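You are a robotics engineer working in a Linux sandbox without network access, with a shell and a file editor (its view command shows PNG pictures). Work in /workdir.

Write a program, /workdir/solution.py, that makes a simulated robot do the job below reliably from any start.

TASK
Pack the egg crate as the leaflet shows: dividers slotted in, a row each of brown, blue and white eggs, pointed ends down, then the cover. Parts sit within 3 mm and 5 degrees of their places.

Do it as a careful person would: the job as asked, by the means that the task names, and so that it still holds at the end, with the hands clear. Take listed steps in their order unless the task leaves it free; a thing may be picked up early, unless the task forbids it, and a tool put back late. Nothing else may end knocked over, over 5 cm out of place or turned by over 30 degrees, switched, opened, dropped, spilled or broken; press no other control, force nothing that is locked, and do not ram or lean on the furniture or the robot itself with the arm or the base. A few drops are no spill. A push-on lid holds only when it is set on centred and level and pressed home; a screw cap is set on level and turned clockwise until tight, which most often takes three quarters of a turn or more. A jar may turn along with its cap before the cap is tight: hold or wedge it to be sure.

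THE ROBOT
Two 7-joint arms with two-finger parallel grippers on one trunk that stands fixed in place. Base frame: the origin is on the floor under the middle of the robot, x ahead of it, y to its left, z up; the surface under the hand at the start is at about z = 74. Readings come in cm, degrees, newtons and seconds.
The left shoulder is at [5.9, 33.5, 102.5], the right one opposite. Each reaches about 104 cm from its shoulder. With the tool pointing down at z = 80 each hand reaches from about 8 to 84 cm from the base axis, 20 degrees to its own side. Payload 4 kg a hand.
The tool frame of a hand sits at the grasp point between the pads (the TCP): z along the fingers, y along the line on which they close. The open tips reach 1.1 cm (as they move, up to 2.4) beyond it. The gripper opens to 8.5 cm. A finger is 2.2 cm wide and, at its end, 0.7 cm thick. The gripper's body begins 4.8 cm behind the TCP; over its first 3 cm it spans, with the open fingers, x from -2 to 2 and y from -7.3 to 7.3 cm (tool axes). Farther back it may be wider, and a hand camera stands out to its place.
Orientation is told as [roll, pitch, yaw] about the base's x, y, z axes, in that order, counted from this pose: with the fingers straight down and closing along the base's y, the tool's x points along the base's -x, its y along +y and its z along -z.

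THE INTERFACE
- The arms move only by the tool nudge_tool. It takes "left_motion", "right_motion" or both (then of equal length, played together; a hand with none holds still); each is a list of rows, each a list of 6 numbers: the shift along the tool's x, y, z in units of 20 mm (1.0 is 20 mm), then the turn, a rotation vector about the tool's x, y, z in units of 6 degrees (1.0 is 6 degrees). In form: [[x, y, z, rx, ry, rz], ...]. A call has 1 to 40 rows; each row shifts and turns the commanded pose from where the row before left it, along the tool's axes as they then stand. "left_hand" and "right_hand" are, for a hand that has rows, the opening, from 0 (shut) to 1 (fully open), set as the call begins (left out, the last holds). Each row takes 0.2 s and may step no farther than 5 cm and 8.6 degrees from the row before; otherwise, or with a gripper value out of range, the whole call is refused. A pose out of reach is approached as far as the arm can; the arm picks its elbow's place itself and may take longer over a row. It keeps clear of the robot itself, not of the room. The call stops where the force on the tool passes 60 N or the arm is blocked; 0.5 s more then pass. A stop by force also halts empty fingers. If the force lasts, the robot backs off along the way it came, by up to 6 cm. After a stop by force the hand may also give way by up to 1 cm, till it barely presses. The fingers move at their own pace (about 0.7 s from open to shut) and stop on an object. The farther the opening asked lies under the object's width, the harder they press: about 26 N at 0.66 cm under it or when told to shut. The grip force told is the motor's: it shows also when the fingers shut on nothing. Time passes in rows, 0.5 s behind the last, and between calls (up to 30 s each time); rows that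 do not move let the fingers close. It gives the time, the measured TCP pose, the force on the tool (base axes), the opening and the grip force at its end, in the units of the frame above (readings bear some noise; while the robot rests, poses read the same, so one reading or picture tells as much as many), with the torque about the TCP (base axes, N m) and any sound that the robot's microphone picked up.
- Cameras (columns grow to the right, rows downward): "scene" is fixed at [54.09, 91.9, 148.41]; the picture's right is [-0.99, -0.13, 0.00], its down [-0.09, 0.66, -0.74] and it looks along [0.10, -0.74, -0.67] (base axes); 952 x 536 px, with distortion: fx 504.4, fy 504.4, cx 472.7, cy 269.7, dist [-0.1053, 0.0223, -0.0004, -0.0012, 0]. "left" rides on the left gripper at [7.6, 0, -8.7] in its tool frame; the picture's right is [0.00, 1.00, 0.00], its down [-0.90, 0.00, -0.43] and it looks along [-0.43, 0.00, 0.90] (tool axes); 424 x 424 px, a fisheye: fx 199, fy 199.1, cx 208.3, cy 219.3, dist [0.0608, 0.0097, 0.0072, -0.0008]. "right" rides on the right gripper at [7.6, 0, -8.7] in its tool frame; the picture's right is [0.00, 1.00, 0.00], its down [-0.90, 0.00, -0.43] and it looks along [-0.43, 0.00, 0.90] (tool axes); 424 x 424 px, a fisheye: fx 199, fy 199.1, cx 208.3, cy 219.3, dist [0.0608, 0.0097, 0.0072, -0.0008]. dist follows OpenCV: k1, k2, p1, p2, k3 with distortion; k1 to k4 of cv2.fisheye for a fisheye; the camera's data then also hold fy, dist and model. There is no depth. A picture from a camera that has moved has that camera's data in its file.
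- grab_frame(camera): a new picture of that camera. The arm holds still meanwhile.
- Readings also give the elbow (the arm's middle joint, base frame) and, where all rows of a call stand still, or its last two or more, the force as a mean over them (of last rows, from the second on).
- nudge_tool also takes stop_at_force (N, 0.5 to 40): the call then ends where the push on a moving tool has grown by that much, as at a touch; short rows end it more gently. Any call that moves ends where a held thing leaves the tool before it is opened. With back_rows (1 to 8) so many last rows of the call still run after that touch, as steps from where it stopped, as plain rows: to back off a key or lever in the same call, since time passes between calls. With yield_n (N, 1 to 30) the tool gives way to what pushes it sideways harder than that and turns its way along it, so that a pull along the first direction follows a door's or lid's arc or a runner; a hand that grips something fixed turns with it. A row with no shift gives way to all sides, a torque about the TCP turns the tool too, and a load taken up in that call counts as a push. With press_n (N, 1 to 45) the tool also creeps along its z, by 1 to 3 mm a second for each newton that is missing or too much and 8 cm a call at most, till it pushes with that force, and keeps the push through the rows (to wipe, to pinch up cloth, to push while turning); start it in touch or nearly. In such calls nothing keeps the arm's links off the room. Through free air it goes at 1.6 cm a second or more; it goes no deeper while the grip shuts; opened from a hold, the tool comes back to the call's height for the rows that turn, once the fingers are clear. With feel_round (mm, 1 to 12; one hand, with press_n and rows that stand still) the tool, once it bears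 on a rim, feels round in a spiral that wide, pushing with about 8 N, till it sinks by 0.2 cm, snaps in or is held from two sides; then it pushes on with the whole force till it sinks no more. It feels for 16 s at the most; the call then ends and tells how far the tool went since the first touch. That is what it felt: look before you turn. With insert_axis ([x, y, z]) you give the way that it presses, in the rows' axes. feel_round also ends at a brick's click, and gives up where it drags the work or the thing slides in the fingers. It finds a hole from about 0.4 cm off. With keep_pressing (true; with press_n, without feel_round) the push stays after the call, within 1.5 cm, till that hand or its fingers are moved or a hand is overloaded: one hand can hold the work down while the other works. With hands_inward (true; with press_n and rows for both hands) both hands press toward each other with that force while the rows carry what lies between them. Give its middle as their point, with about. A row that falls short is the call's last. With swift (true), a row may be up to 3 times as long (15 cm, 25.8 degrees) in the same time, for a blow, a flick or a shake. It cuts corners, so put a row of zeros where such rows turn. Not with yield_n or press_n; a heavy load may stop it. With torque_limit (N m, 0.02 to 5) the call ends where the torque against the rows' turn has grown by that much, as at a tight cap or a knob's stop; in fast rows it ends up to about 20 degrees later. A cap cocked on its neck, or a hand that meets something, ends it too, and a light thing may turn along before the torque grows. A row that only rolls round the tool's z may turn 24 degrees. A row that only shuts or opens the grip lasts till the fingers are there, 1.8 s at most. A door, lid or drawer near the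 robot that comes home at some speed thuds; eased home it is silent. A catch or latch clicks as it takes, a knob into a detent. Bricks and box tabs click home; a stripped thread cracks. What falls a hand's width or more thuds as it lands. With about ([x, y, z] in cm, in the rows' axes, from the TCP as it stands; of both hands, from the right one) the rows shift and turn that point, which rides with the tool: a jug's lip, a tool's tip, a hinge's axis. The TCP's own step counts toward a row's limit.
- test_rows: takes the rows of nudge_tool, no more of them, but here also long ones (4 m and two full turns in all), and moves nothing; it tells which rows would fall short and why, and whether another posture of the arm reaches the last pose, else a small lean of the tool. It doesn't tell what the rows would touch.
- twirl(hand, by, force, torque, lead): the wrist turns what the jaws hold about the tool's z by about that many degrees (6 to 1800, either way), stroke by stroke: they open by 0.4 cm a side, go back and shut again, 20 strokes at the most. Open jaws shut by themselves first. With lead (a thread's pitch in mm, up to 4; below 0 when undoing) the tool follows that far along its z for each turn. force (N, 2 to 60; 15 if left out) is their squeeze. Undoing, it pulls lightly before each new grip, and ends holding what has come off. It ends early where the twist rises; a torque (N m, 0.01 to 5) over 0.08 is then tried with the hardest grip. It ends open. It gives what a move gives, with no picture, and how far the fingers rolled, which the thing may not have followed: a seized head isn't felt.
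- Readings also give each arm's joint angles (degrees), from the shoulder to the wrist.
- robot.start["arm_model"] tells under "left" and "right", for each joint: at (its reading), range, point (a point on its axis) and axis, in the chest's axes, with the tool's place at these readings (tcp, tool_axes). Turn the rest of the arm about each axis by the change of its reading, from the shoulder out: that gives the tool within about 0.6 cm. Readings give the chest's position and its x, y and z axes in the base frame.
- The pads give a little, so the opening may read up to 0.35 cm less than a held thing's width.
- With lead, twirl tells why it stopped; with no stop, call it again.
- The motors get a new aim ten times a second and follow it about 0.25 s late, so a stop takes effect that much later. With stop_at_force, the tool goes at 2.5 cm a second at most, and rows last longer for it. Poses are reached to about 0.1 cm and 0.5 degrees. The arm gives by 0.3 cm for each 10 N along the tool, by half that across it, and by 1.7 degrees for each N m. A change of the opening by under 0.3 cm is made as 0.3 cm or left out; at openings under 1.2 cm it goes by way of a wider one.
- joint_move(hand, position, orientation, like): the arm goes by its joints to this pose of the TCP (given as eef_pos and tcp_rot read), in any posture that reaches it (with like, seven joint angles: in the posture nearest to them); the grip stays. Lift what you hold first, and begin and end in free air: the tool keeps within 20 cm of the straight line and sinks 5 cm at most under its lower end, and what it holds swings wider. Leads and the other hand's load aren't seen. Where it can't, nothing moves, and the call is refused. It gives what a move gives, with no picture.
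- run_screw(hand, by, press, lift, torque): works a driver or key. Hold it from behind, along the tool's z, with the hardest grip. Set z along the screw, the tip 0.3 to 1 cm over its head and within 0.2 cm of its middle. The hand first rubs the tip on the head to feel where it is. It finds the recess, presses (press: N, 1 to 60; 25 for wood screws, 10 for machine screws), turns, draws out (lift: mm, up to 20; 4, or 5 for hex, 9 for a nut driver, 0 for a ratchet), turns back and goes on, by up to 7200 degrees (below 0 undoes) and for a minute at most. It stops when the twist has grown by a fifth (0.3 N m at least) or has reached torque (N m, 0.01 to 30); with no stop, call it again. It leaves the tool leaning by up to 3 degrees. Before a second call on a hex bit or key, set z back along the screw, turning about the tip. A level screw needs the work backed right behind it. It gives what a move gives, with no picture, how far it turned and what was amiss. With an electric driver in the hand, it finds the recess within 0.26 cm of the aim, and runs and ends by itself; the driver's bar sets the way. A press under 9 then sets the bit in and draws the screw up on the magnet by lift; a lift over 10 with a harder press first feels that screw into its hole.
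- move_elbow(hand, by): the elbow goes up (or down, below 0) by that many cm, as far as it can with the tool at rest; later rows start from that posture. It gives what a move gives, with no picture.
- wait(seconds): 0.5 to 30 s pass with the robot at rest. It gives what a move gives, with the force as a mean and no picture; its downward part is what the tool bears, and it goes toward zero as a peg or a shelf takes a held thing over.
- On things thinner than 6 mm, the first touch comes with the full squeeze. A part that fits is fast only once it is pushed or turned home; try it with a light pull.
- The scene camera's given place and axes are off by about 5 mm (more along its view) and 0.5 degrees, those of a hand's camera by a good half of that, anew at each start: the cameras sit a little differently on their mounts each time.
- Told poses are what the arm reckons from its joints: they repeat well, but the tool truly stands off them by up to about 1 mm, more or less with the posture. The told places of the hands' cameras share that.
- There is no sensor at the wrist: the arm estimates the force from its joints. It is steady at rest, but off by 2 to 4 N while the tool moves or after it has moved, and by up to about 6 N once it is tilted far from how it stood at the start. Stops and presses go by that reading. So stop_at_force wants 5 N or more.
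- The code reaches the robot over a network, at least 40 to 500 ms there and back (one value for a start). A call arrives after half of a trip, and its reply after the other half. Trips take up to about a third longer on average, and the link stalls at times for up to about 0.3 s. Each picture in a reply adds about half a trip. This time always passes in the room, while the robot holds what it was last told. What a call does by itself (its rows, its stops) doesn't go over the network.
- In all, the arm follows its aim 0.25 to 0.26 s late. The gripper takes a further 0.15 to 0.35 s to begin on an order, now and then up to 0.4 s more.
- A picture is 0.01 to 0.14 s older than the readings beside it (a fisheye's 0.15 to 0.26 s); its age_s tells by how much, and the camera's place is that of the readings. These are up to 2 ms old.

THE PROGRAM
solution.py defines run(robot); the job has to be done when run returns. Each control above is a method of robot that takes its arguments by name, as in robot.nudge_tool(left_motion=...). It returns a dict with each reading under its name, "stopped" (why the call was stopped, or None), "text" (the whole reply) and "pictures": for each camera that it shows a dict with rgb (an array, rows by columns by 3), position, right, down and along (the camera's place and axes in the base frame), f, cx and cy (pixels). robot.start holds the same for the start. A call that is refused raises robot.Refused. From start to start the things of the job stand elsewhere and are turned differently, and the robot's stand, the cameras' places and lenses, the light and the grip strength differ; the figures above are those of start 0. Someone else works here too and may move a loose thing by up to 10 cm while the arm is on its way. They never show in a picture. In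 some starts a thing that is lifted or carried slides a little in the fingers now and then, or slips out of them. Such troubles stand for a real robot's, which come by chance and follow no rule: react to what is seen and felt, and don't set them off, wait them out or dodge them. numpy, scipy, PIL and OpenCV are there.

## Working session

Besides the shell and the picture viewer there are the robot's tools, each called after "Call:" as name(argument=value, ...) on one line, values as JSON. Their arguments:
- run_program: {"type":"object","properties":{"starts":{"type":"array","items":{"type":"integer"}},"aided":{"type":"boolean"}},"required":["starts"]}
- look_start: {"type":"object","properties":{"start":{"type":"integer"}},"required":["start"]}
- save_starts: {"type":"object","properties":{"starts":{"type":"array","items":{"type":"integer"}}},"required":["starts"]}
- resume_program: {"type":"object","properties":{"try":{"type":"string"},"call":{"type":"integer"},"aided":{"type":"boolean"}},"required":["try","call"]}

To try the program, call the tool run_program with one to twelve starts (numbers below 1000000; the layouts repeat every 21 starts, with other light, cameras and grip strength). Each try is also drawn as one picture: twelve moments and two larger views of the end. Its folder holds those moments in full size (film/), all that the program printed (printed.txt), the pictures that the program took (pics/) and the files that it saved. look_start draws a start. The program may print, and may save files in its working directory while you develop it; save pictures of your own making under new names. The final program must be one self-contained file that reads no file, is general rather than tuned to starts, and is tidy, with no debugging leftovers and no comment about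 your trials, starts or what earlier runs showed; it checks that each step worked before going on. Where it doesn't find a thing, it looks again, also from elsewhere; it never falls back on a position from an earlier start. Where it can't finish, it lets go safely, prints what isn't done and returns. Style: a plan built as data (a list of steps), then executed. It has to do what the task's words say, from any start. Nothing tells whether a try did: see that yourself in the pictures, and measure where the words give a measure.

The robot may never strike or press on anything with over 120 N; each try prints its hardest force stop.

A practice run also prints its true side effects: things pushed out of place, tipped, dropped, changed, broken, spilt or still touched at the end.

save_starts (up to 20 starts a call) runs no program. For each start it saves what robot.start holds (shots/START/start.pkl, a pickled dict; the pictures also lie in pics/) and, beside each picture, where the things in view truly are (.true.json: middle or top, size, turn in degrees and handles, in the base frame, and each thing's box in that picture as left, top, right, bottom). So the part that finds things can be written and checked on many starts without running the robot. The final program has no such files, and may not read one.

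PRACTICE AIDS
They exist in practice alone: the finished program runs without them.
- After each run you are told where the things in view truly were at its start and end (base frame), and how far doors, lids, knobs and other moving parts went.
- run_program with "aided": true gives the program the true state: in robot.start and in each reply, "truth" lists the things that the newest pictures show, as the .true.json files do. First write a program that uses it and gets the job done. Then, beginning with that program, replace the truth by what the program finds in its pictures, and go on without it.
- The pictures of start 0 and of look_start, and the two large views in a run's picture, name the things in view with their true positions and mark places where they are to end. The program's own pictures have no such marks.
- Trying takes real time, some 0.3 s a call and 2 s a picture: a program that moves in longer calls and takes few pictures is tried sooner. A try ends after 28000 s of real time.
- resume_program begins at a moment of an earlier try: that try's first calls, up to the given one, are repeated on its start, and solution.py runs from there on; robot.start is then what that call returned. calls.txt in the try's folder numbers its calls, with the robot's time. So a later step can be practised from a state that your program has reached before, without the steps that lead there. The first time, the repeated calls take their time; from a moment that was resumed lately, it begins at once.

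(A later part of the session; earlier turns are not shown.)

```bash
cd /workdir; ls dev; wc -l dev/p*.py; grep -n "" runs/027_start11/notes.txt 2>/dev/null | tail -60 | cut -c1-220; ls runs | tail -8
```

```text
base.py
build.py
cal1.py
debug.py
dims.py
dims2.py
dims3.py
drops.py
ed.py
ev.sh
g1.py
geo.py
h_fall.py
h_slide.py
mk.py
mock.py
mont.py
moved.py
orth.py
ov.py
p1_vision.py
p2_arm.py
p3_job.py
p3_old.py
pal.py
replay.py
rp.py
sab.py
slips.py
sum.py
t1.py
t10.py
t2.py
t3.py
t4.py
t5.py
t6.py
t7.py
t8.py
t9.py
tilts.py
tr.py
u1.py
u10.py
u11.py
u2.py
u3.py
u4.py
u5.py
u6.py
u7.py
u8.py
u9.py
util.py
x_back.py
x_drag.py
x_drops.py
x_far.py
x_low.py
x_sab.py
x_steps.py
   833 dev/p1_vision.py
   167 dev/p2_arm.py
   847 dev/p3_job.py
   473 dev/p3_old.py
    41 dev/pal.py
  2361 total
1080:   agree long rack <50.14 35.49 74.02 y-92.3 t0.0> 0.64/105 bare 0.01
1081:PRINT near long divider: it could not be lined up with its seat
1082:PRINT Stopped: gave up on the near long divider
1083:   hold 0.4 17.7 [0.5 1.5 1.2]
1084:   rest 1.0 <0.00 1.70 1.70 y0.0 t0.0>
1085:   hold 0.4 17.2 [-1.7 -1.2 -0.3]
1086:  [picture 204 left call 501]
1087:   agree long rack <50.14 35.49 74.02 y-92.3 t0.0> 0.00/0 bare 1.00
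1088:   agree long rack <62.40 47.58 74.02 y-84.5 t0.0> 0.04/85 bare 0.80
1089:   agree long rack <62.14 47.49 74.02 y-96.3 t0.0> 0.00/75 bare 0.81
1090:   agree long rack <62.27 47.44 74.02 y-108.3 t0.0> 0.04/25 bare 0.78
1091:   agree long rack <62.14 47.49 74.02 y-120.3 t0.0> 0.00/15 bare 0.78
1092:  [picture 205 left call 503]
1093:   agree long rack <50.17 35.23 74.02 y-92.2 t0.0> 0.50/108 bare 0.01
1094:   agree long rack <65.61 17.48 74.02 y-88.3 t0.0> 0.33/3 bare 0.07
1095:   agree long rack <65.63 17.46 74.02 y-99.5 t0.0> 0.28/29 bare 0.56
1096:   agree long rack <64.47 17.32 74.02 y-76.1 t0.0> 0.20/10 bare 0.68
1097:   agree long rack <63.67 18.01 74.02 y-88.4 t0.0> 0.19/21 bare 0.70
1098:   hold 0.4 17.7 [-0.1 -2.1 -1.4]
1099:  [picture 206 left call 505]
1100:   agree long rack <50.17 35.23 74.02 y-92.2 t0.0> 0.00/0 bare 1.00
1101:   agree long rack <62.19 47.20 74.02 y-92.2 t0.0> 0.01/83 bare 0.80
1102:   agree long rack <62.24 47.20 74.02 y-112.2 t0.0> 0.05/22 bare 0.77
1103:   agree long rack <62.17 47.23 74.02 y-80.2 t0.0> 0.00/89 bare 0.82
1104:   agree long rack <59.41 47.03 74.02 y-52.1 t0.0> 0.04/48 bare 0.94
1105:  [picture 207 left call 507]
1106:   agree long rack <50.17 35.47 74.02 y-92.2 t0.0> 0.58/106 bare 0.00
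1107:   hold 0.4 17.6 [-1.7 -0.8 -0.6]
1108:  [picture 208 left call 509]
1109:   agree long rack <50.17 35.47 74.02 y-92.2 t0.0> 0.00/0 bare 1.00
1110:   agree long rack <61.88 47.46 74.02 y-88.2 t0.0> 0.03/76 bare 0.81
1111:   agree long rack <62.17 47.47 74.02 y-100.2 t0.0> 0.00/56 bare 0.80
1112:   agree long rack <62.07 47.07 74.02 y-112.1 t0.0> 0.13/23 bare 0.78
1113:   agree long rack <61.17 47.47 74.02 y-76.2 t0.0> 0.00/51 bare 0.89
1114:  [picture 209 left call 511]
1115:   agree long rack <50.16 35.47 74.02 y-91.9 t0.0> 0.53/107 bare 0.00
1116:   agree long rack <64.80 16.83 74.02 y-84.2 t0.0> 0.19/31 bare 0.43
1117:   agree long rack <64.67 17.97 74.02 y-96.2 t0.0> 0.00/13 bare 0.56
1118:   agree long rack <64.93 16.78 74.02 y-72.8 t0.0> 0.29/41 bare 0.65
1119:   agree long rack <65.64 18.46 74.02 y-108.2 t0.0> 0.00/25 bare 0.69
1120:   hold 0.4 17.7 [-2.5 -1.4 -1. ]
1121:  [picture 210 left call 513]
1122:   agree long rack <50.16 35.47 74.02 y-91.9 t0.0> 0.00/0 bare 1.00
1123:   agree long rack <62.44 47.63 74.02 y-84.0 t0.0> 0.05/87 bare 0.79
1124:   agree long rack <62.16 47.47 74.02 y-95.9 t0.0> 0.00/74 bare 0.79
1125:   agree long rack <59.95 47.73 74.02 y-48.0 t0.0> 0.02/50 bare 0.92
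1126:   agree long rack <62.34 47.41 74.02 y-107.8 t0.0> 0.09/22 bare 0.76
1127:  [picture 211 left call 515]
1128:   agree long rack <50.16 35.52 74.02 y-92.4 t0.0> 0.57/107 bare 0.01
1129:   hold 0.4 17.5 [-2.7 -1.4 -0.5]
1130:  [picture 212 left call 517]
1131:   agree long rack <50.16 35.52 74.02 y-92.4 t0.0> 0.00/0 bare 1.00
1132:   agree long rack <62.27 47.31 74.02 y-84.4 t0.0> 0.03/87 bare 0.80
1133:   agree long rack <62.16 47.52 74.02 y-96.4 t0.0> 0.00/73 bare 0.80
1134:   agree long rack <62.59 47.37 74.02 y-108.4 t0.0> 0.04/46 bare 0.76
1135:   agree long rack <62.45 47.60 74.02 y-68.5 t0.0> 0.01/86 bare 0.85
1136:  [picture 213 left call 519]
1137:   agree long rack <50.10 35.39 74.02 y-92.1 t0.0> 0.55/107 bare 0.00
1138:   !! call 523 t=1270.9 stopped: stopped in row 9 (left hand): the force on the tool changed by as much as was asked; the commanded pose now lies on the row's line, as far along as the tool got
1139:PRINT Not done: near long divider, middle short divider, right short divider, left short divider
026_start19
026_start6
027_start1
027_start11
027_start13
027_start18
027_start20
027_start5
```

```bash
cd /workdir; cat dev/p2_arm.py
```

```text
# --------------------------------------------------------------------- arms

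FULL_OPENING = 8.5
ARM_LENGTH = 73.3
WRIST_TO_TCP = 31.0
TOOL_AT_REST = np.diag([-1.0, 1.0, -1.0])
STILL = [[0.0] * 6]


class Mishap(Exception):
    """Something went otherwise than planned; the step is taken up again from what can be seen."""


class Impasse(Exception):
    """The job cannot be finished."""


def leaning(azimuth, tilt):
    """Tool axes with the fingers leaning from straight down toward an azimuth, camera on top."""
    return turn([0, 0, azimuth]) @ turn([0, -tilt, 0]) @ np.diag([1.0, -1.0, -1.0])


def rows_between(start, goal, step):
    """Rows of nudge_tool that lead straight from one pose to another."""
    spin = turn_of(start.R.T @ goal.R)
    count = int(max(np.linalg.norm(goal.p - start.p) / step, np.linalg.norm(spin) / 7.5)) + 1
    shift = (goal.p - start.p) / count
    return [[*(shift @ start.R @ turn(spin * i / count) / 2).tolist(), *(spin / count / 6).tolist()]
            for i in range(count)]


class Arm:
    """One arm with its hand camera.

    aim is the pose last ordered and pose the one measured. held is the part in the hand, held_pose
    its pose in the tool's frame, width its width between the pads and taken_at the pose in which
    it was grasped. failures are the poses that the hand did not get to.
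    """

    def __init__(self, robot, side):
        self.robot, self.side, self.camera = robot, side, Camera()
        start = robot.start
        self.shoulder = np.add(start["chest position"],
                               np.dot(start["arm_model"][side]["point"][1], start["chest axes"]))
        self.read(start)
        self.aim = self.pose
        self.held = self.held_pose = self.width = self.taken_at = None
        self.failures = []

    @property
    def grip(self):
        return Grip(0, self.held_pose.inverse(), self.width)

    def read(self, reply):
        angles = Rotation.from_euler("xyz", reply[self.side + "_tcp_rot"], degrees=True)
        self.pose = Pose(reply[self.side + "_eef_pos"], angles.as_matrix() @ TOOL_AT_REST)
        self.opening = reply[self.side + "_opening"]
        self.squeeze = reply[self.side + "_gripper_force"]
        self.joints = reply[self.side + "_joint angles"]
        self.force = np.array(reply[self.side + "_ft_force"])  # DEBUG

    def spare_reach(self, pose):
        return ARM_LENGTH - np.linalg.norm(pose([0, 0, -WRIST_TO_TCP]) - self.shoulder)

    def is_at(self, goal, shift, angle):
        return (abs(goal.p - self.pose.p).max() <= shift
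                and abs(turn_of(goal.R @ self.pose.R.T)).max() <= angle)

    def failures_at(self, pose):
        return sum(np.linalg.norm((pose.p - failed.p)[:2]) < 1.5
                   and np.linalg.norm(turn_of(pose.R @ failed.R.T)) < 6 for failed in self.failures)

    def vantage(self, point, height=24.0):
        """A pose from which the camera looks down on a point, or as near to it as the arm reaches."""
        point = np.clip(point, (FRONT_X, -55, 0), (BACK_X + 2, 65, 0))
        toward = heading(point - self.shoulder)
        for back, tilt in itertools.product(range(3, 60, 3), (25, 35)):
            pose = Pose(point + turn(toward * UP) @ [-back, 0, TABLE_Z + height], leaning(toward, tilt))
            if self.spare_reach(pose) > 2:
                break
        return pose

    def play(self, rows, opening=None, **options):
        """Run rows and tell whether they were stopped."""
        if opening is not None:
            options[self.side + "_hand"] = float(np.clip(opening / FULL_OPENING, 0, 1))
        for first in range(0, len(rows), 40):
            reply = self.robot.nudge_tool(**{self.side + "_motion": rows[first:first + 40]}, **options)
            self.read(reply)
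            if reply["stopped"]:
                self.aim = self.pose
                return True
        return False

    def move(self, *goals, step=3.5, opening=None, **options):
        """Go through poses, come to rest and tell whether something stopped the way."""
        rows = []
        for goal in goals:
            swing = goal.yaw - self.aim.yaw
            if abs(swing) > 150 and abs(self.aim.yaw) < 170:
                midway = Pose((goal.p + self.aim.p) / 2, turn(swing / 2 * UP) @ self.aim.R)
                rows += rows_between(self.aim, midway, step)
                self.aim = midway
            rows += rows_between(self.aim, goal, step)
            self.aim = goal
        stopped = self.play(rows + 2 * STILL, opening, **options)
        if not self.is_at(self.aim, 0.5, 2):
            self.aim = self.pose
        if self.held:
            self.held.pose = self.pose @ self.held_pose
        return stopped

    def steer(self, *goals, exact=False, **options):
        """Go through free air, and correct the last pose by what is measured."""
        tolerance = (0.075, 0.32) if exact else (0.25, 0.8)
        for _ in range(3):
            if self.move(*goals, **options):
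                raise Mishap("the %s arm was stopped on its way" % self.side)
            goals = goals[-1:]
            if self.is_at(goals[0], *tolerance):
                return
            self.aim = self.pose
        if not self.is_at(goals[0], 0.25, 0.8):
            self.failures.append(goals[0])
            raise Mishap("the %s arm does not get there" % self.side)

    def set_opening(self, opening):
        self.play(5 * STILL, opening)

    def grasp(self, part, grip, squeeze):
        """Shut the jaws on a part, which brings it to the middle between them."""
        self.set_opening(grip.width - squeeze)
        part.on, self.held, self.width, self.taken_at = self, part, grip.width, self.pose
        self.held_pose = grip.pose.inverse()
        self.held_pose.p += (self.pose.inverse()(part.pose.p) - self.held_pose.p) * (1, 0, 1)

    def rise_to(self, z):
        if self.aim.p[2] < z - 0.5:
            self.move(self.aim.shifted((z - self.aim.p[2]) * UP), step=2.0)

    def face_table(self):
        """Turn the hand from its first pose to its home, the way round that the wrist allows."""
        quarter = 90 if (self.side == "left") == (self.joints[6] > 0) else -90
        self.move(Pose(HOME[self.side].p, turn(quarter * UP) @ self.pose.R))
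        self.withdraw()

    def withdraw(self):
        """Go home; by the joints if the straight way falls short or leaves the wrist bent backward."""
        home = HOME[self.side]
        self.rise_to(TABLE_Z + 12)
        self.move(home, step=4.5)
        if self.joints[5] < 0 or not self.is_at(home, 1.5, 5):
            angles = Rotation.from_matrix(home.R @ TOOL_AT_REST).as_euler("xyz", degrees=True)
            with contextlib.suppress(self.robot.Refused):
                note("   !! joint move from", self.joints)  # DEBUG
                self.read(self.robot.joint_move(hand=self.side, position=home.p.tolist(),
                                                orientation=angles.tolist(), like=HOME_POSTURE))
                note("   !! joint move to", self.joints)  # DEBUG
            self.aim = self.pose
        if not self.is_at(home, 5, 20):
            raise Mishap("the %s arm does not get home" % self.side)

    def look(self):
        picture = self.robot.grab_frame(camera=self.side)["pictures"][self.side]
        return View(picture, self.camera, self.pose, self.opening)
```

```bash
cd /workdir; sed -n 1,430p dev/p3_job.py
```

```text
# --------------------------------------------------------------------- plan

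Step = namedtuple("Step", "name kind seat")
DIVIDER_SEAT_Z = FLOOR_Z + DIVIDER_HEIGHT / 2

# Seats are given in the crate's frame: x runs to the robot's right and y away from it.
PLAN = [
    Step("far long divider", "long", flat_pose([0, PITCH / 2, DIVIDER_SEAT_Z], 0)),
    Step("near long divider", "long", flat_pose([0, -PITCH / 2, DIVIDER_SEAT_Z], 0)),
    Step("middle short divider", "short", flat_pose([0, 0, DIVIDER_SEAT_Z], 90)),
    Step("right short divider", "short", flat_pose([PITCH, 0, DIVIDER_SEAT_Z], 90)),
    Step("left short divider", "short", flat_pose([-PITCH, 0, DIVIDER_SEAT_Z], 90)),
    *(Step("%s egg %d" % (colour, column + 1), colour,
           Pose([(column - 1.5) * PITCH, row * PITCH, EGG_SEAT_Z]))
      for colour, row, columns in (("brown", 1, (1, 0, 2, 3)),
                                   ("blue", 0, (2, 3, 1, 0)),
                                   ("white", -1, (1, 0, 2, 3))) for column in columns),
    Step("cover", "cover", Pose([0, 0, LEDGE_Z])),
]
LAYERS = {"long": 0, "short": 1, **dict.fromkeys(EGG_COLOURS, 2), "cover": 3}

# How each kind of part is handled.
#   width: between the pads            wide, loose: extra opening to take it and to let it go
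#   squeeze: jaws' aim under its width tilts: leans of the hand, the best first
#   turns: those that leave it alike   play: axes in which it may sit askew in the hand, and how far
#   backdrop: how far ahead of its seat the crate's floor is bare, to see its far end against
#   way_in: its poses on the way into the seat, as (ahead, up, pitch); a divider dips its far end
#           into the slot first, which leaves the other end more room
Handling = namedtuple("Handling", "width wide loose squeeze tilts turns play backdrop way_in")
DIVIDER_PLAY = ((0, 1, 2, 4, 5), (0.5, 0.1, 0.1, 1.0, 0.5))
HANDLING = {
    "long": Handling(0.4, 1.6, 1.1, 2.0, (15, 25, 5, 35), (0, 180), DIVIDER_PLAY, 8.7,
                     ((-0.15, 2.7, 2.5), (-0.15, 1.65, 2.5), (0.08, 1.65, 2.5), (0.08, 1.1, 0))),
    "short": Handling(0.4, 1.6, 1.1, 2.0, (16, 24, 32, 40), (0, 180), DIVIDER_PLAY, 5.9,
                      ((-0.15, 2.7, 3), (-0.15, 1.65, 3), (0.04, 1.65, 3), (0.0, 1.1, 0))),
    "cover": Handling(1.7, 1.9, 1.5, 2.0, (10, 20, 0, 30, -10), (0,),
                      (range(6), (0.5, 0.1, 0.5, 1, 4, 1)), 0, ((0, 3.0, 0),)),
    **dict.fromkeys(EGG_COLOURS, Handling(4.3, 1.2, 0.55, 0.48, (35, 40, 28, 45), range(0, 360, 15),
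                                          ((0, 1, 2), 0.5), 0, ((0, 1.6, 0),))),
}
SEARCH_HEIGHT = {"cover": 20, **dict.fromkeys(DIVIDERS, 15), **dict.fromkeys(EGG_COLOURS, 12)}
LIFT = 7.0
NARROW = 0.55
DETOUR = 12.0
ROUNDS_PER_STEP = 20

HOME = {"left": Pose([48, 50, 98], leaning(0, 25)), "right": Pose([48, -46, 98], leaning(0, 25))}
HOME_POSTURE = [-50, 10, -50, 120, 15, 30, 0]
OVERVIEW = {"left": Pose([49, 30, 98], leaning(0, 25)), "right": Pose([49, -14, 98], leaning(0, 25))}

# Where each hand starts to search for what.
SEARCHES = {"left": (("crate", (68, 16)), ("cover", (68, 44)), ("long rack", (54, 32))),
            "right": (("tray", (68, -16)), ("short rack", (54, -6)))}

# Poses of the hand, from the middle of the crate, in which its camera is calibrated.
CALIBRATION = {
    "left": (((-4, 0, 11), 75, 12), ((-3, 0, 11), 40, 28), ((-3, 0, 18), 0, 25), ((-3, 0, 9), 0, 38),
             ((-1, 0, 12), -50, 25), ((-3, 2, 12), -95, 15)),
    "right": (((-6, -5, 11), 0, 32), ((-5, -3, 18), 35, 35), ((-8, -8, 11), 35, 15),
              ((-3, -2, 10), 35, 42), ((-5, -4, 11), 75, 32)),
}

# Where shut fingers reach in behind the near wall to draw a thing nearer, and the slack they have.
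HOOKS = {"crate": ((2.8, -6.2, 2.3), 0.6), "cover": ((0, -5.5, 3.6), 0.7)}
NEAR_ENOUGH_X, TOO_FAR_X = 72.0, 75.2
PULL, DRAG = 2.5, 1.6


# -------------------------------------------------------------------- grips

Grip = namedtuple("Grip", "cost pose width")


def grip_pose(kind, tilt, width=None, shallow=False):
    """Where the pads hold a part, in its frame, with the hand leaning along its x."""
    axes, tip = leaning(0, tilt), tip_reach(width or HANDLING[kind].width)
    if kind in EGG_COLOURS:
        return Pose(-axes @ [-0.45, 0, tip - (0.35 if shallow else 0.65)], axes)
    lowest = 5.5 if kind == "cover" else 0 if shallow else 0.1 - DIVIDER_HEIGHT / 2
    return Pose((lowest + 1.1 * abs(np.sin(np.radians(tilt)))) * UP - tip * axes[:, 2], axes)


@functools.lru_cache
def usual_grips(kind):
    how = HANDLING[kind]
    return [Grip(0.7 * rank, grip_pose(kind, tilt), how.width) for rank, tilt in enumerate(how.tilts)]


@functools.lru_cache
def odd_grips(kind):
    """Grips for a part that lies astray: an egg from any side, a divider also by its edges."""
    width, rolls = HANDLING[kind].width, [turn([angle, 0, 0]) for angle in (90, -90)]
    if kind == "cover":
        return []
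    if kind in EGG_COLOURS:
        grips = [Grip(3 + abs(wrap(tilt - 35)) / 10 + 4 * shallow, grip_pose(kind, tilt, shallow=shallow), width)
                 for tilt in range(-170, 181, 10) for shallow in (False, True)]
        for slant in (-90, -40, -20, 20, 40, 90):
            axes, points = turn([slant, 0, 0]), SHAPES[kind].points
            ends = points[[(points @ axes[:, 1]).argmin(), (points @ axes[:, 1]).argmax()]]
            middle, across = Pose(ends.mean(0), axes), (ends[1] - ends[0]) @ axes[:, 1]
            grips += [Grip(22 + abs(slant) / 10, middle @ grip_pose(kind, tilt, across, True), across)
                      for tilt in (range(-170, 181, 10) if abs(slant) < 90 else [0])]
        return grips
    end, grips = int(SHAPES[kind].high.max()) - 1, []
    for x, tilt in itertools.product(range(-end, end + 1), (0, 15, 30)):
        cost, along = 3 + abs(x) / 4 + tilt / 15, Pose([x, 0, 0])
        grips += [Grip(cost + 2 * shallow, along @ grip_pose(kind, tilt, shallow=shallow), width)
                  for shallow in (False, True)]
        if abs(x) >= 3 and min(abs(notch - x + tilt / 50) for notch in NOTCHES[kind][0]) > 1.3:
            grips += [Grip(cost, Pose(along.p, roll) @ grip_pose(kind, tilt, DIVIDER_HEIGHT, True),
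                           DIVIDER_HEIGHT) for roll in rolls]
    return grips


def by_edges(kind, width):
    return kind in DIVIDERS and width == DIVIDER_HEIGHT


def place(holder, seat):
    """The pose of a seat in a holder; with no holder, the seat is a pose on the table."""
    return holder.pose @ seat if holder else seat


def holder_with_parts(kind, pose):
    holder = Thing(kind, pose)
    if kind == "tray":
        seats = [("white", [x, y, EGG_SEAT_Z]) for x, y in grid(TRAY_PITCH)]
    else:
        part, count = RACKS.get(kind, ("", 0))
        seats = [(part, [0, y, RACK_SEAT_Z]) for y in rack_seats(count)]
    return [holder] + [Thing(part, pose @ Pose(seat), holder) for part, seat in seats]


# -------------------------------------------------------------------- sight

class Table:
    """What is known about the things on the table, and the ways of finding it out."""

    def __init__(self, robot):
        self.arms = {side: Arm(robot, side) for side in ("left", "right")}
        self.active = None
        self.things = []
        self.holders = {}

    @property
    def crate(self):
        return self.holders["crate"]

    def others(self, thing):
        return [t for t in self.things if t is not thing]

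    def group(self, thing):
        """A thing that stands on the table, with all that it carries."""
        base = thing.on or thing
        return [base] + [t for t in self.things if t.on is base]

    def take_turn(self, arm):
        """Send the other arm home before this one works."""
        if self.active not in (None, arm):
            self.active.withdraw()
        self.active = arm
        return arm

    def nearer_arm(self, point):
        return self.take_turn(min(self.arms.values(), key=lambda a: np.linalg.norm(point - a.shoulder)))

    def agreement(self, group, view):
        """Fit a group to a picture and tell how well it agrees, from 0 to 1."""
        scene = [thing for thing in self.things if not thing.lost]
        result, bare = fit(group, [view], scene), view.bare_share(group, scene)
        note("   agree", group[0].kind, group[0].pose, "%.2f/%d bare %.2f" % (result.share, result.expected, bare))  # DEBUG
        return (result.share - 2 * bare) * (result.expected >= 40)

    def track(self, thing, view, radius=12):
        """Bring a thing's group up to date by a picture, searching round if it has been moved."""
        group = self.group(thing)
        level = Pose((view.camera.table_z - group[0].pose.p[2]) * UP)
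        before = [level @ t.pose for t in group]

        def trial(motion):
            for t, pose in zip(group, before):
                t.pose = motion @ pose
            return self.agreement(group, view), [t.pose for t in group]

        trials = [trial(Pose())]
        if trials[0][0] < 0.55 and radius:
            for t, pose in zip(group, before):
                t.pose = pose
            places = search(group, view, radius, np.arange(-48, 49, 4), count=4)
            trials += [trial(motion) for _, motion in places]
        score, poses = max(trials, key=lambda t: t[0])
        for t, pose in zip(group, poses if score >= 0.4 else before):
            t.pose = pose
        return score >= 0.4

    def relocate(self, arm, thing):
        """Look for a thing from higher up and from several sides."""
        for shift in ((0, 0, 0), (-8, 0, 0), (0, 10, 0), (0, -10, 0)):
            arm.steer(arm.vantage(self.group(thing)[0].pose.p + shift))
            if self.track(thing, arm.look(), radius=18):
                return
        raise Mishap("the %s is not to be seen" % self.group(thing)[0].kind)

    def sort_eggs(self, group, view):
        """Give each egg of the tray its colour and tell whether they make up the three rows."""
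        colours = [view.egg_colour(egg, group) for egg in group[1:]]
        for egg, colour in zip(group[1:], colours):
            egg.kind, egg.shape = colour or "white", SHAPES[colour or "white"]
        return all(colours.count(colour) == 4 for colour in EGG_COLOURS)

    def discover(self, arm, view, kind, around):
        """Find a holder with its parts for the first time."""
        for attempt in range(5):
            group = holder_with_parts(kind, flat_pose([*around, TABLE_Z], -90))
            before, trials = [t.pose for t in group], []
            for _, motion in search(group, view, 22, np.arange(-60, 61, 4), any_egg=True, count=5):
                for t, pose in zip(group, before):
                    t.pose = motion @ pose
                if kind == "tray":
                    self.sort_eggs(group, view)
                trials.append((self.agreement(group, view), [t.pose for t in group]))
            score, poses = max(trials, key=lambda t: t[0])
            for t, pose in zip(group, poses):
                t.pose = pose
            if score >= 0.35 and (kind != "tray" or self.sort_eggs(group, view)):
                self.things += group
                self.holders[kind] = group[0]
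                return
            shift = turn(120 * attempt * UP) @ [-8, 0, 0]
            arm.steer(arm.vantage(np.array([*around, TABLE_Z]) + shift))
            view = arm.look()
        raise Mishap("the %s is not to be found" % kind)

    def tune_camera(self, arm):
        """Calibrate a hand camera on the crate; once more if the crate did not stay put meanwhile."""
        crate = self.crate
        for _ in range(4):
            views = []
            for offset, azimuth, tilt in CALIBRATION[arm.side]:
                pose = Pose(crate.pose.p + offset, leaning(azimuth, tilt))
                while arm.spare_reach(pose) < 1.5:
                    pose = pose.shifted(unit(arm.shoulder - pose.p) * (1, 1, 0))
                arm.steer(pose)
                views.append(arm.look())
                if not self.track(crate, views[-1]):
                    self.relocate(arm, crate)
            calibrate(arm.camera, views, crate)
            twins = [Thing("crate", crate.pose) for _ in views]
            fits = [fit([twin], [view], []) for twin, view in zip(twins, views)]
            note("calibrated", arm.side, arm.camera.error, crate.pose, np.array([f.share for f in fits]), np.array([distance(t.pose, crate.pose) for t in twins]))  # DEBUG
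            if all(f.good(0.55) and distance(t.pose, crate.pose) < 0.12 for f, t in zip(fits, twins)):
                return
            arm.camera.forget_errors()
        raise Mishap("the %s camera could not be calibrated" % arm.side)

    def survey(self):
        """Turn both hands to face the table, find everything and calibrate the cameras."""
        for arm in self.arms.values():
            arm.face_table()
        for side, searches in SEARCHES.items():
            arm = self.take_turn(self.arms[side])
            arm.steer(OVERVIEW[side])
            view = arm.look()
            for kind, around in searches:
                self.discover(arm, view, kind, around)
        for side in ("right", "left"):
            self.tune_camera(self.take_turn(self.arms[side]))

    def look_round(self, point, height):
        """Pictures of a place from above and from three sides."""
        arm, views = self.nearer_arm(point), []
        arm.rise_to(TABLE_Z + height)
        for shift in ((0, 0, 0), (-3, 13, 0), (-13, 0, 0), (-3, -13, 0)):
            arm.steer(arm.vantage(point + shift, height), opening=FULL_OPENING)
            views.append(arm.look())
        return views

    def find_near(self, part, radius):
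        """Look for a part round its pose, and once more from right above it if it lies off the middle."""
        scene = self.others(part)
        for _ in range(3):
            centre = part.pose
            views = self.look_round(centre.p, SEARCH_HEIGHT[part.kind])
            for holder in self.holders.values():
                if holder is not part and not holder.astray and distance(holder.pose, centre) < 22:
                    self.track(holder, views[0], radius=0)
            if not recognise(part, views, scene, radius):
                break
            if np.linalg.norm((part.pose.p - centre.p)[:2]) < 6:
                return True
        return False

    def find(self, part):
        """Find out where and how a lost part lies, looking ever farther round its last place."""
        last = part.pose
        areas = [(14, 0, 0), (28, 0, 0), (28, -12, -20), (28, -12, 20), (24, BACK_X - last.p[0], 0)]
        for radius, x, y in 2 * areas:
            part.pose = last.shifted([x, y, 0])
            if self.find_near(part, radius):
                part.lost = False
                return
        raise Impasse("a part (%s) is not to be found" % part.kind)

    def measure(self, part, view):
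        """Refine the pose of a part that is about to be taken, and tell whether it is as expected."""
        before = part.pose
        if part.astray:
            result = fit([part], [view], self.things, (0, 1, 2), (4, 3, 2), 0.3)
            part.pose.p[2] = before.p[2]
            good = result.good(0.45) and distance(before, part.pose) < 0.45
        elif part.kind in EGG_COLOURS:
            result = fit([part], [view], self.things, (3, 4), (5, 3, 2), 10.0, EGG_PIVOT)
            good = result.good(0.6) and part.pose.tilt < 5 and view.egg_colour(part, self.things) == part.kind
            note("   tilt %.1f" % part.pose.tilt)  # DEBUG
            part.pose = Pose(part.pose.p, before.R)
        else:
            good = True
            if part.kind in DIVIDERS:
                overhang = view.overhang(part, TABLE)
                note("   overhang in rack %.2f" % overhang)  # DEBUG
                if overhang < np.inf:
                    ends = view.far_end(part, [[0, 0, 0], [overhang, 0, 0]])
                    part.pose = part.pose.shifted(ends[1] - ends[0])
                good = overhang < np.inf and view.on_edge(part)
            result = fit([part], [view], self.things, reaches=(3, 2, 2), spread=(0.2, 0.1, 0.5))
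        note("   measure", part.kind, part.pose, "%.2f/%d" % (result.share, result.expected), good)  # DEBUG
        return good

    def measure_held(self, arm, view):
        """See how the part really sits between the pads, and tell whether it can be placed so."""
        part = arm.held
        expected, trials = part.pose, []
        free, spread = HANDLING[part.kind].play
        if part.kind in DIVIDERS:
            overhang = view.overhang(part, PALE)
            note("   overhang %.2f" % overhang)  # DEBUG
            if abs(overhang) > 0.25:
                return False
        for slide in (0,) if part.kind in DIVIDERS else (0, 0.7, 1.4):
            part.pose = expected.shifted(-slide * UP)
            result = fit([part], [view], self.things, free, (5, 3, 2, 2), spread)
            trials.append((result.share * (result.expected >= 15) - 0.02 * slide, part.pose))
        score, part.pose = max(trials, key=lambda t: t[0])
        note("   in hand", (expected.inverse() @ part.pose).p, turn_of(expected.R.T @ part.pose.R), np.array([t[0] for t in trials]))  # DEBUG
        if part.kind in EGG_COLOURS and abs(part.pose.p[2] - expected.p[2]) < 0.4:
            part.pose.p[2] = expected.p[2]
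        if score >= 0.4:
            arm.held_pose = view.tool.inverse() @ part.pose
        return score >= 0.4

    def sits_well(self, part, seat, views):
        """Whether pictures show a part in its seat of the crate. An egg that only leans is not lost."""
        seat = self.crate.pose @ seat
        if part.kind in EGG_COLOURS:
            part.pose = seat
            result = fit([part], views, self.things, (3, 4), (5, 3, 2), 10.0, EGG_PIVOT)
            note("   sits", part.kind, "t%.1f" % part.pose.tilt, "%.2f/%d %.2f" % (result.share, result.expected, result.closeness))  # DEBUG
            part.lost = not (result.good(0.6) and part.pose.tilt < 20
                             and views[0].egg_colour(part, self.things) == part.kind)
            return not part.lost and part.pose.tilt < 3.4
        if part.kind == "cover":
            part.pose = seat
            result = fit([part], views, self.things, range(6), (6, 4, 3, 2), 1.0)
            part.lost = not (result.good(0.5) and distance(seat, part.pose) < 0.3 and part.pose.tilt < 2)
            note("   sits cover", seat.inverse() @ part.pose, "%.2f/%d" % (result.share, result.expected))  # DEBUG
        else:
            tops = part.pose(part.shape.core * (1, 0, 0) + DIVIDER_HEIGHT / 2 * UP)
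            share = max(view.likeness(tops[None], DARK).mean() for view in views)
            note("   sits", part.kind, "%.2f" % share)  # DEBUG
            part.lost = share < 0.35
        return not part.lost


# ---------------------------------------------------------------------- job

class Job(Table):
    """The skills that carry out the plan."""

    def __init__(self, robot):
        super().__init__(robot)
        self.seated = {}
        self.reseated = Counter()
        self.in_doubt = False

    # Choosing

    def strain(self, arm, part, pads, opening):
        """The cost of having the hand at a pose; infinite where it cannot be."""
        lean, roll = np.degrees(np.arcsin(np.clip(pads.R[2, :2], -1, 1)))
        spare = min(arm.spare_reach(pads), arm.spare_reach(pads.shifted(LIFT * UP)))
        if abs(pads.yaw) > 125 or pads.R[2, 2] > 0 or not -16 < lean < 61 or abs(roll) > 46 or spare < 0.3:
            return np.inf
        gap = least_gap(pads(hand_points(opening)), self.others(part))
        return np.inf if gap < (-0.05 if part.on else 0) else (
            abs(pads.yaw - heading(pads.p - arm.shoulder)) / 100 + abs(roll) / 15 + max(2 - spare, 0)
            + 8 * max(0.4 - gap, 0) + 60 * max(0.06 - gap, 0) + 3 * arm.failures_at(pads))

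    def stance(self, arm, part, target, grip, azimuth):
        """The best way to have a held part at a target, coming from an azimuth: cost and pose."""
        how, pivot, options = HANDLING[part.kind], target(EGG_PIVOT), []
        for angle in how.turns:
            pose = flat_pose(pivot, angle) @ target.shifted(-pivot)
            pads = pose @ grip.pose
            cost = self.strain(arm, part, pads, grip.width + how.loose)
            options.append((cost + abs(pads.yaw - azimuth) / 400, pose))
        return min(options, key=lambda option: option[0])

    def choose_part(self, step):
        """A part that lies astray, or else the one that stands like the seat, from left to right."""
        parts = [t for t in self.things if t.kind == step.kind and t not in self.seated.values()]
        strays = [t for t in parts if t.astray]
        if strays:
            return min(strays, key=lambda t: distance(t.pose, self.crate.pose @ step.seat))
        parts.sort(key=lambda t: -t.pose.p[1])
        empty = sorted(s.seat.p[0] for s in PLAN if s.kind == step.kind and s.name not in self.seated)
        return parts[empty.index(step.seat.p[0])]

    def onward(self, arm, part, target, grip, azimuth):
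        """The cost of going on with a part in a grip, and whether that leads straight to the target."""
        egg = part.kind in EGG_COLOURS
        fits = (not part.astray or (egg and grip.width == HANDLING[part.kind].width)
                or (part.kind in DIVIDERS and grip in usual_grips(part.kind)))
        cost = self.stance(arm, part, target, grip, azimuth)[0] if fits else np.inf
        if cost < DETOUR or not part.astray:
            return cost, True
        if egg or by_edges(part.kind, grip.width):
            return DETOUR + 3 * (part.kind == "long" and arm.side == "left"), False
```

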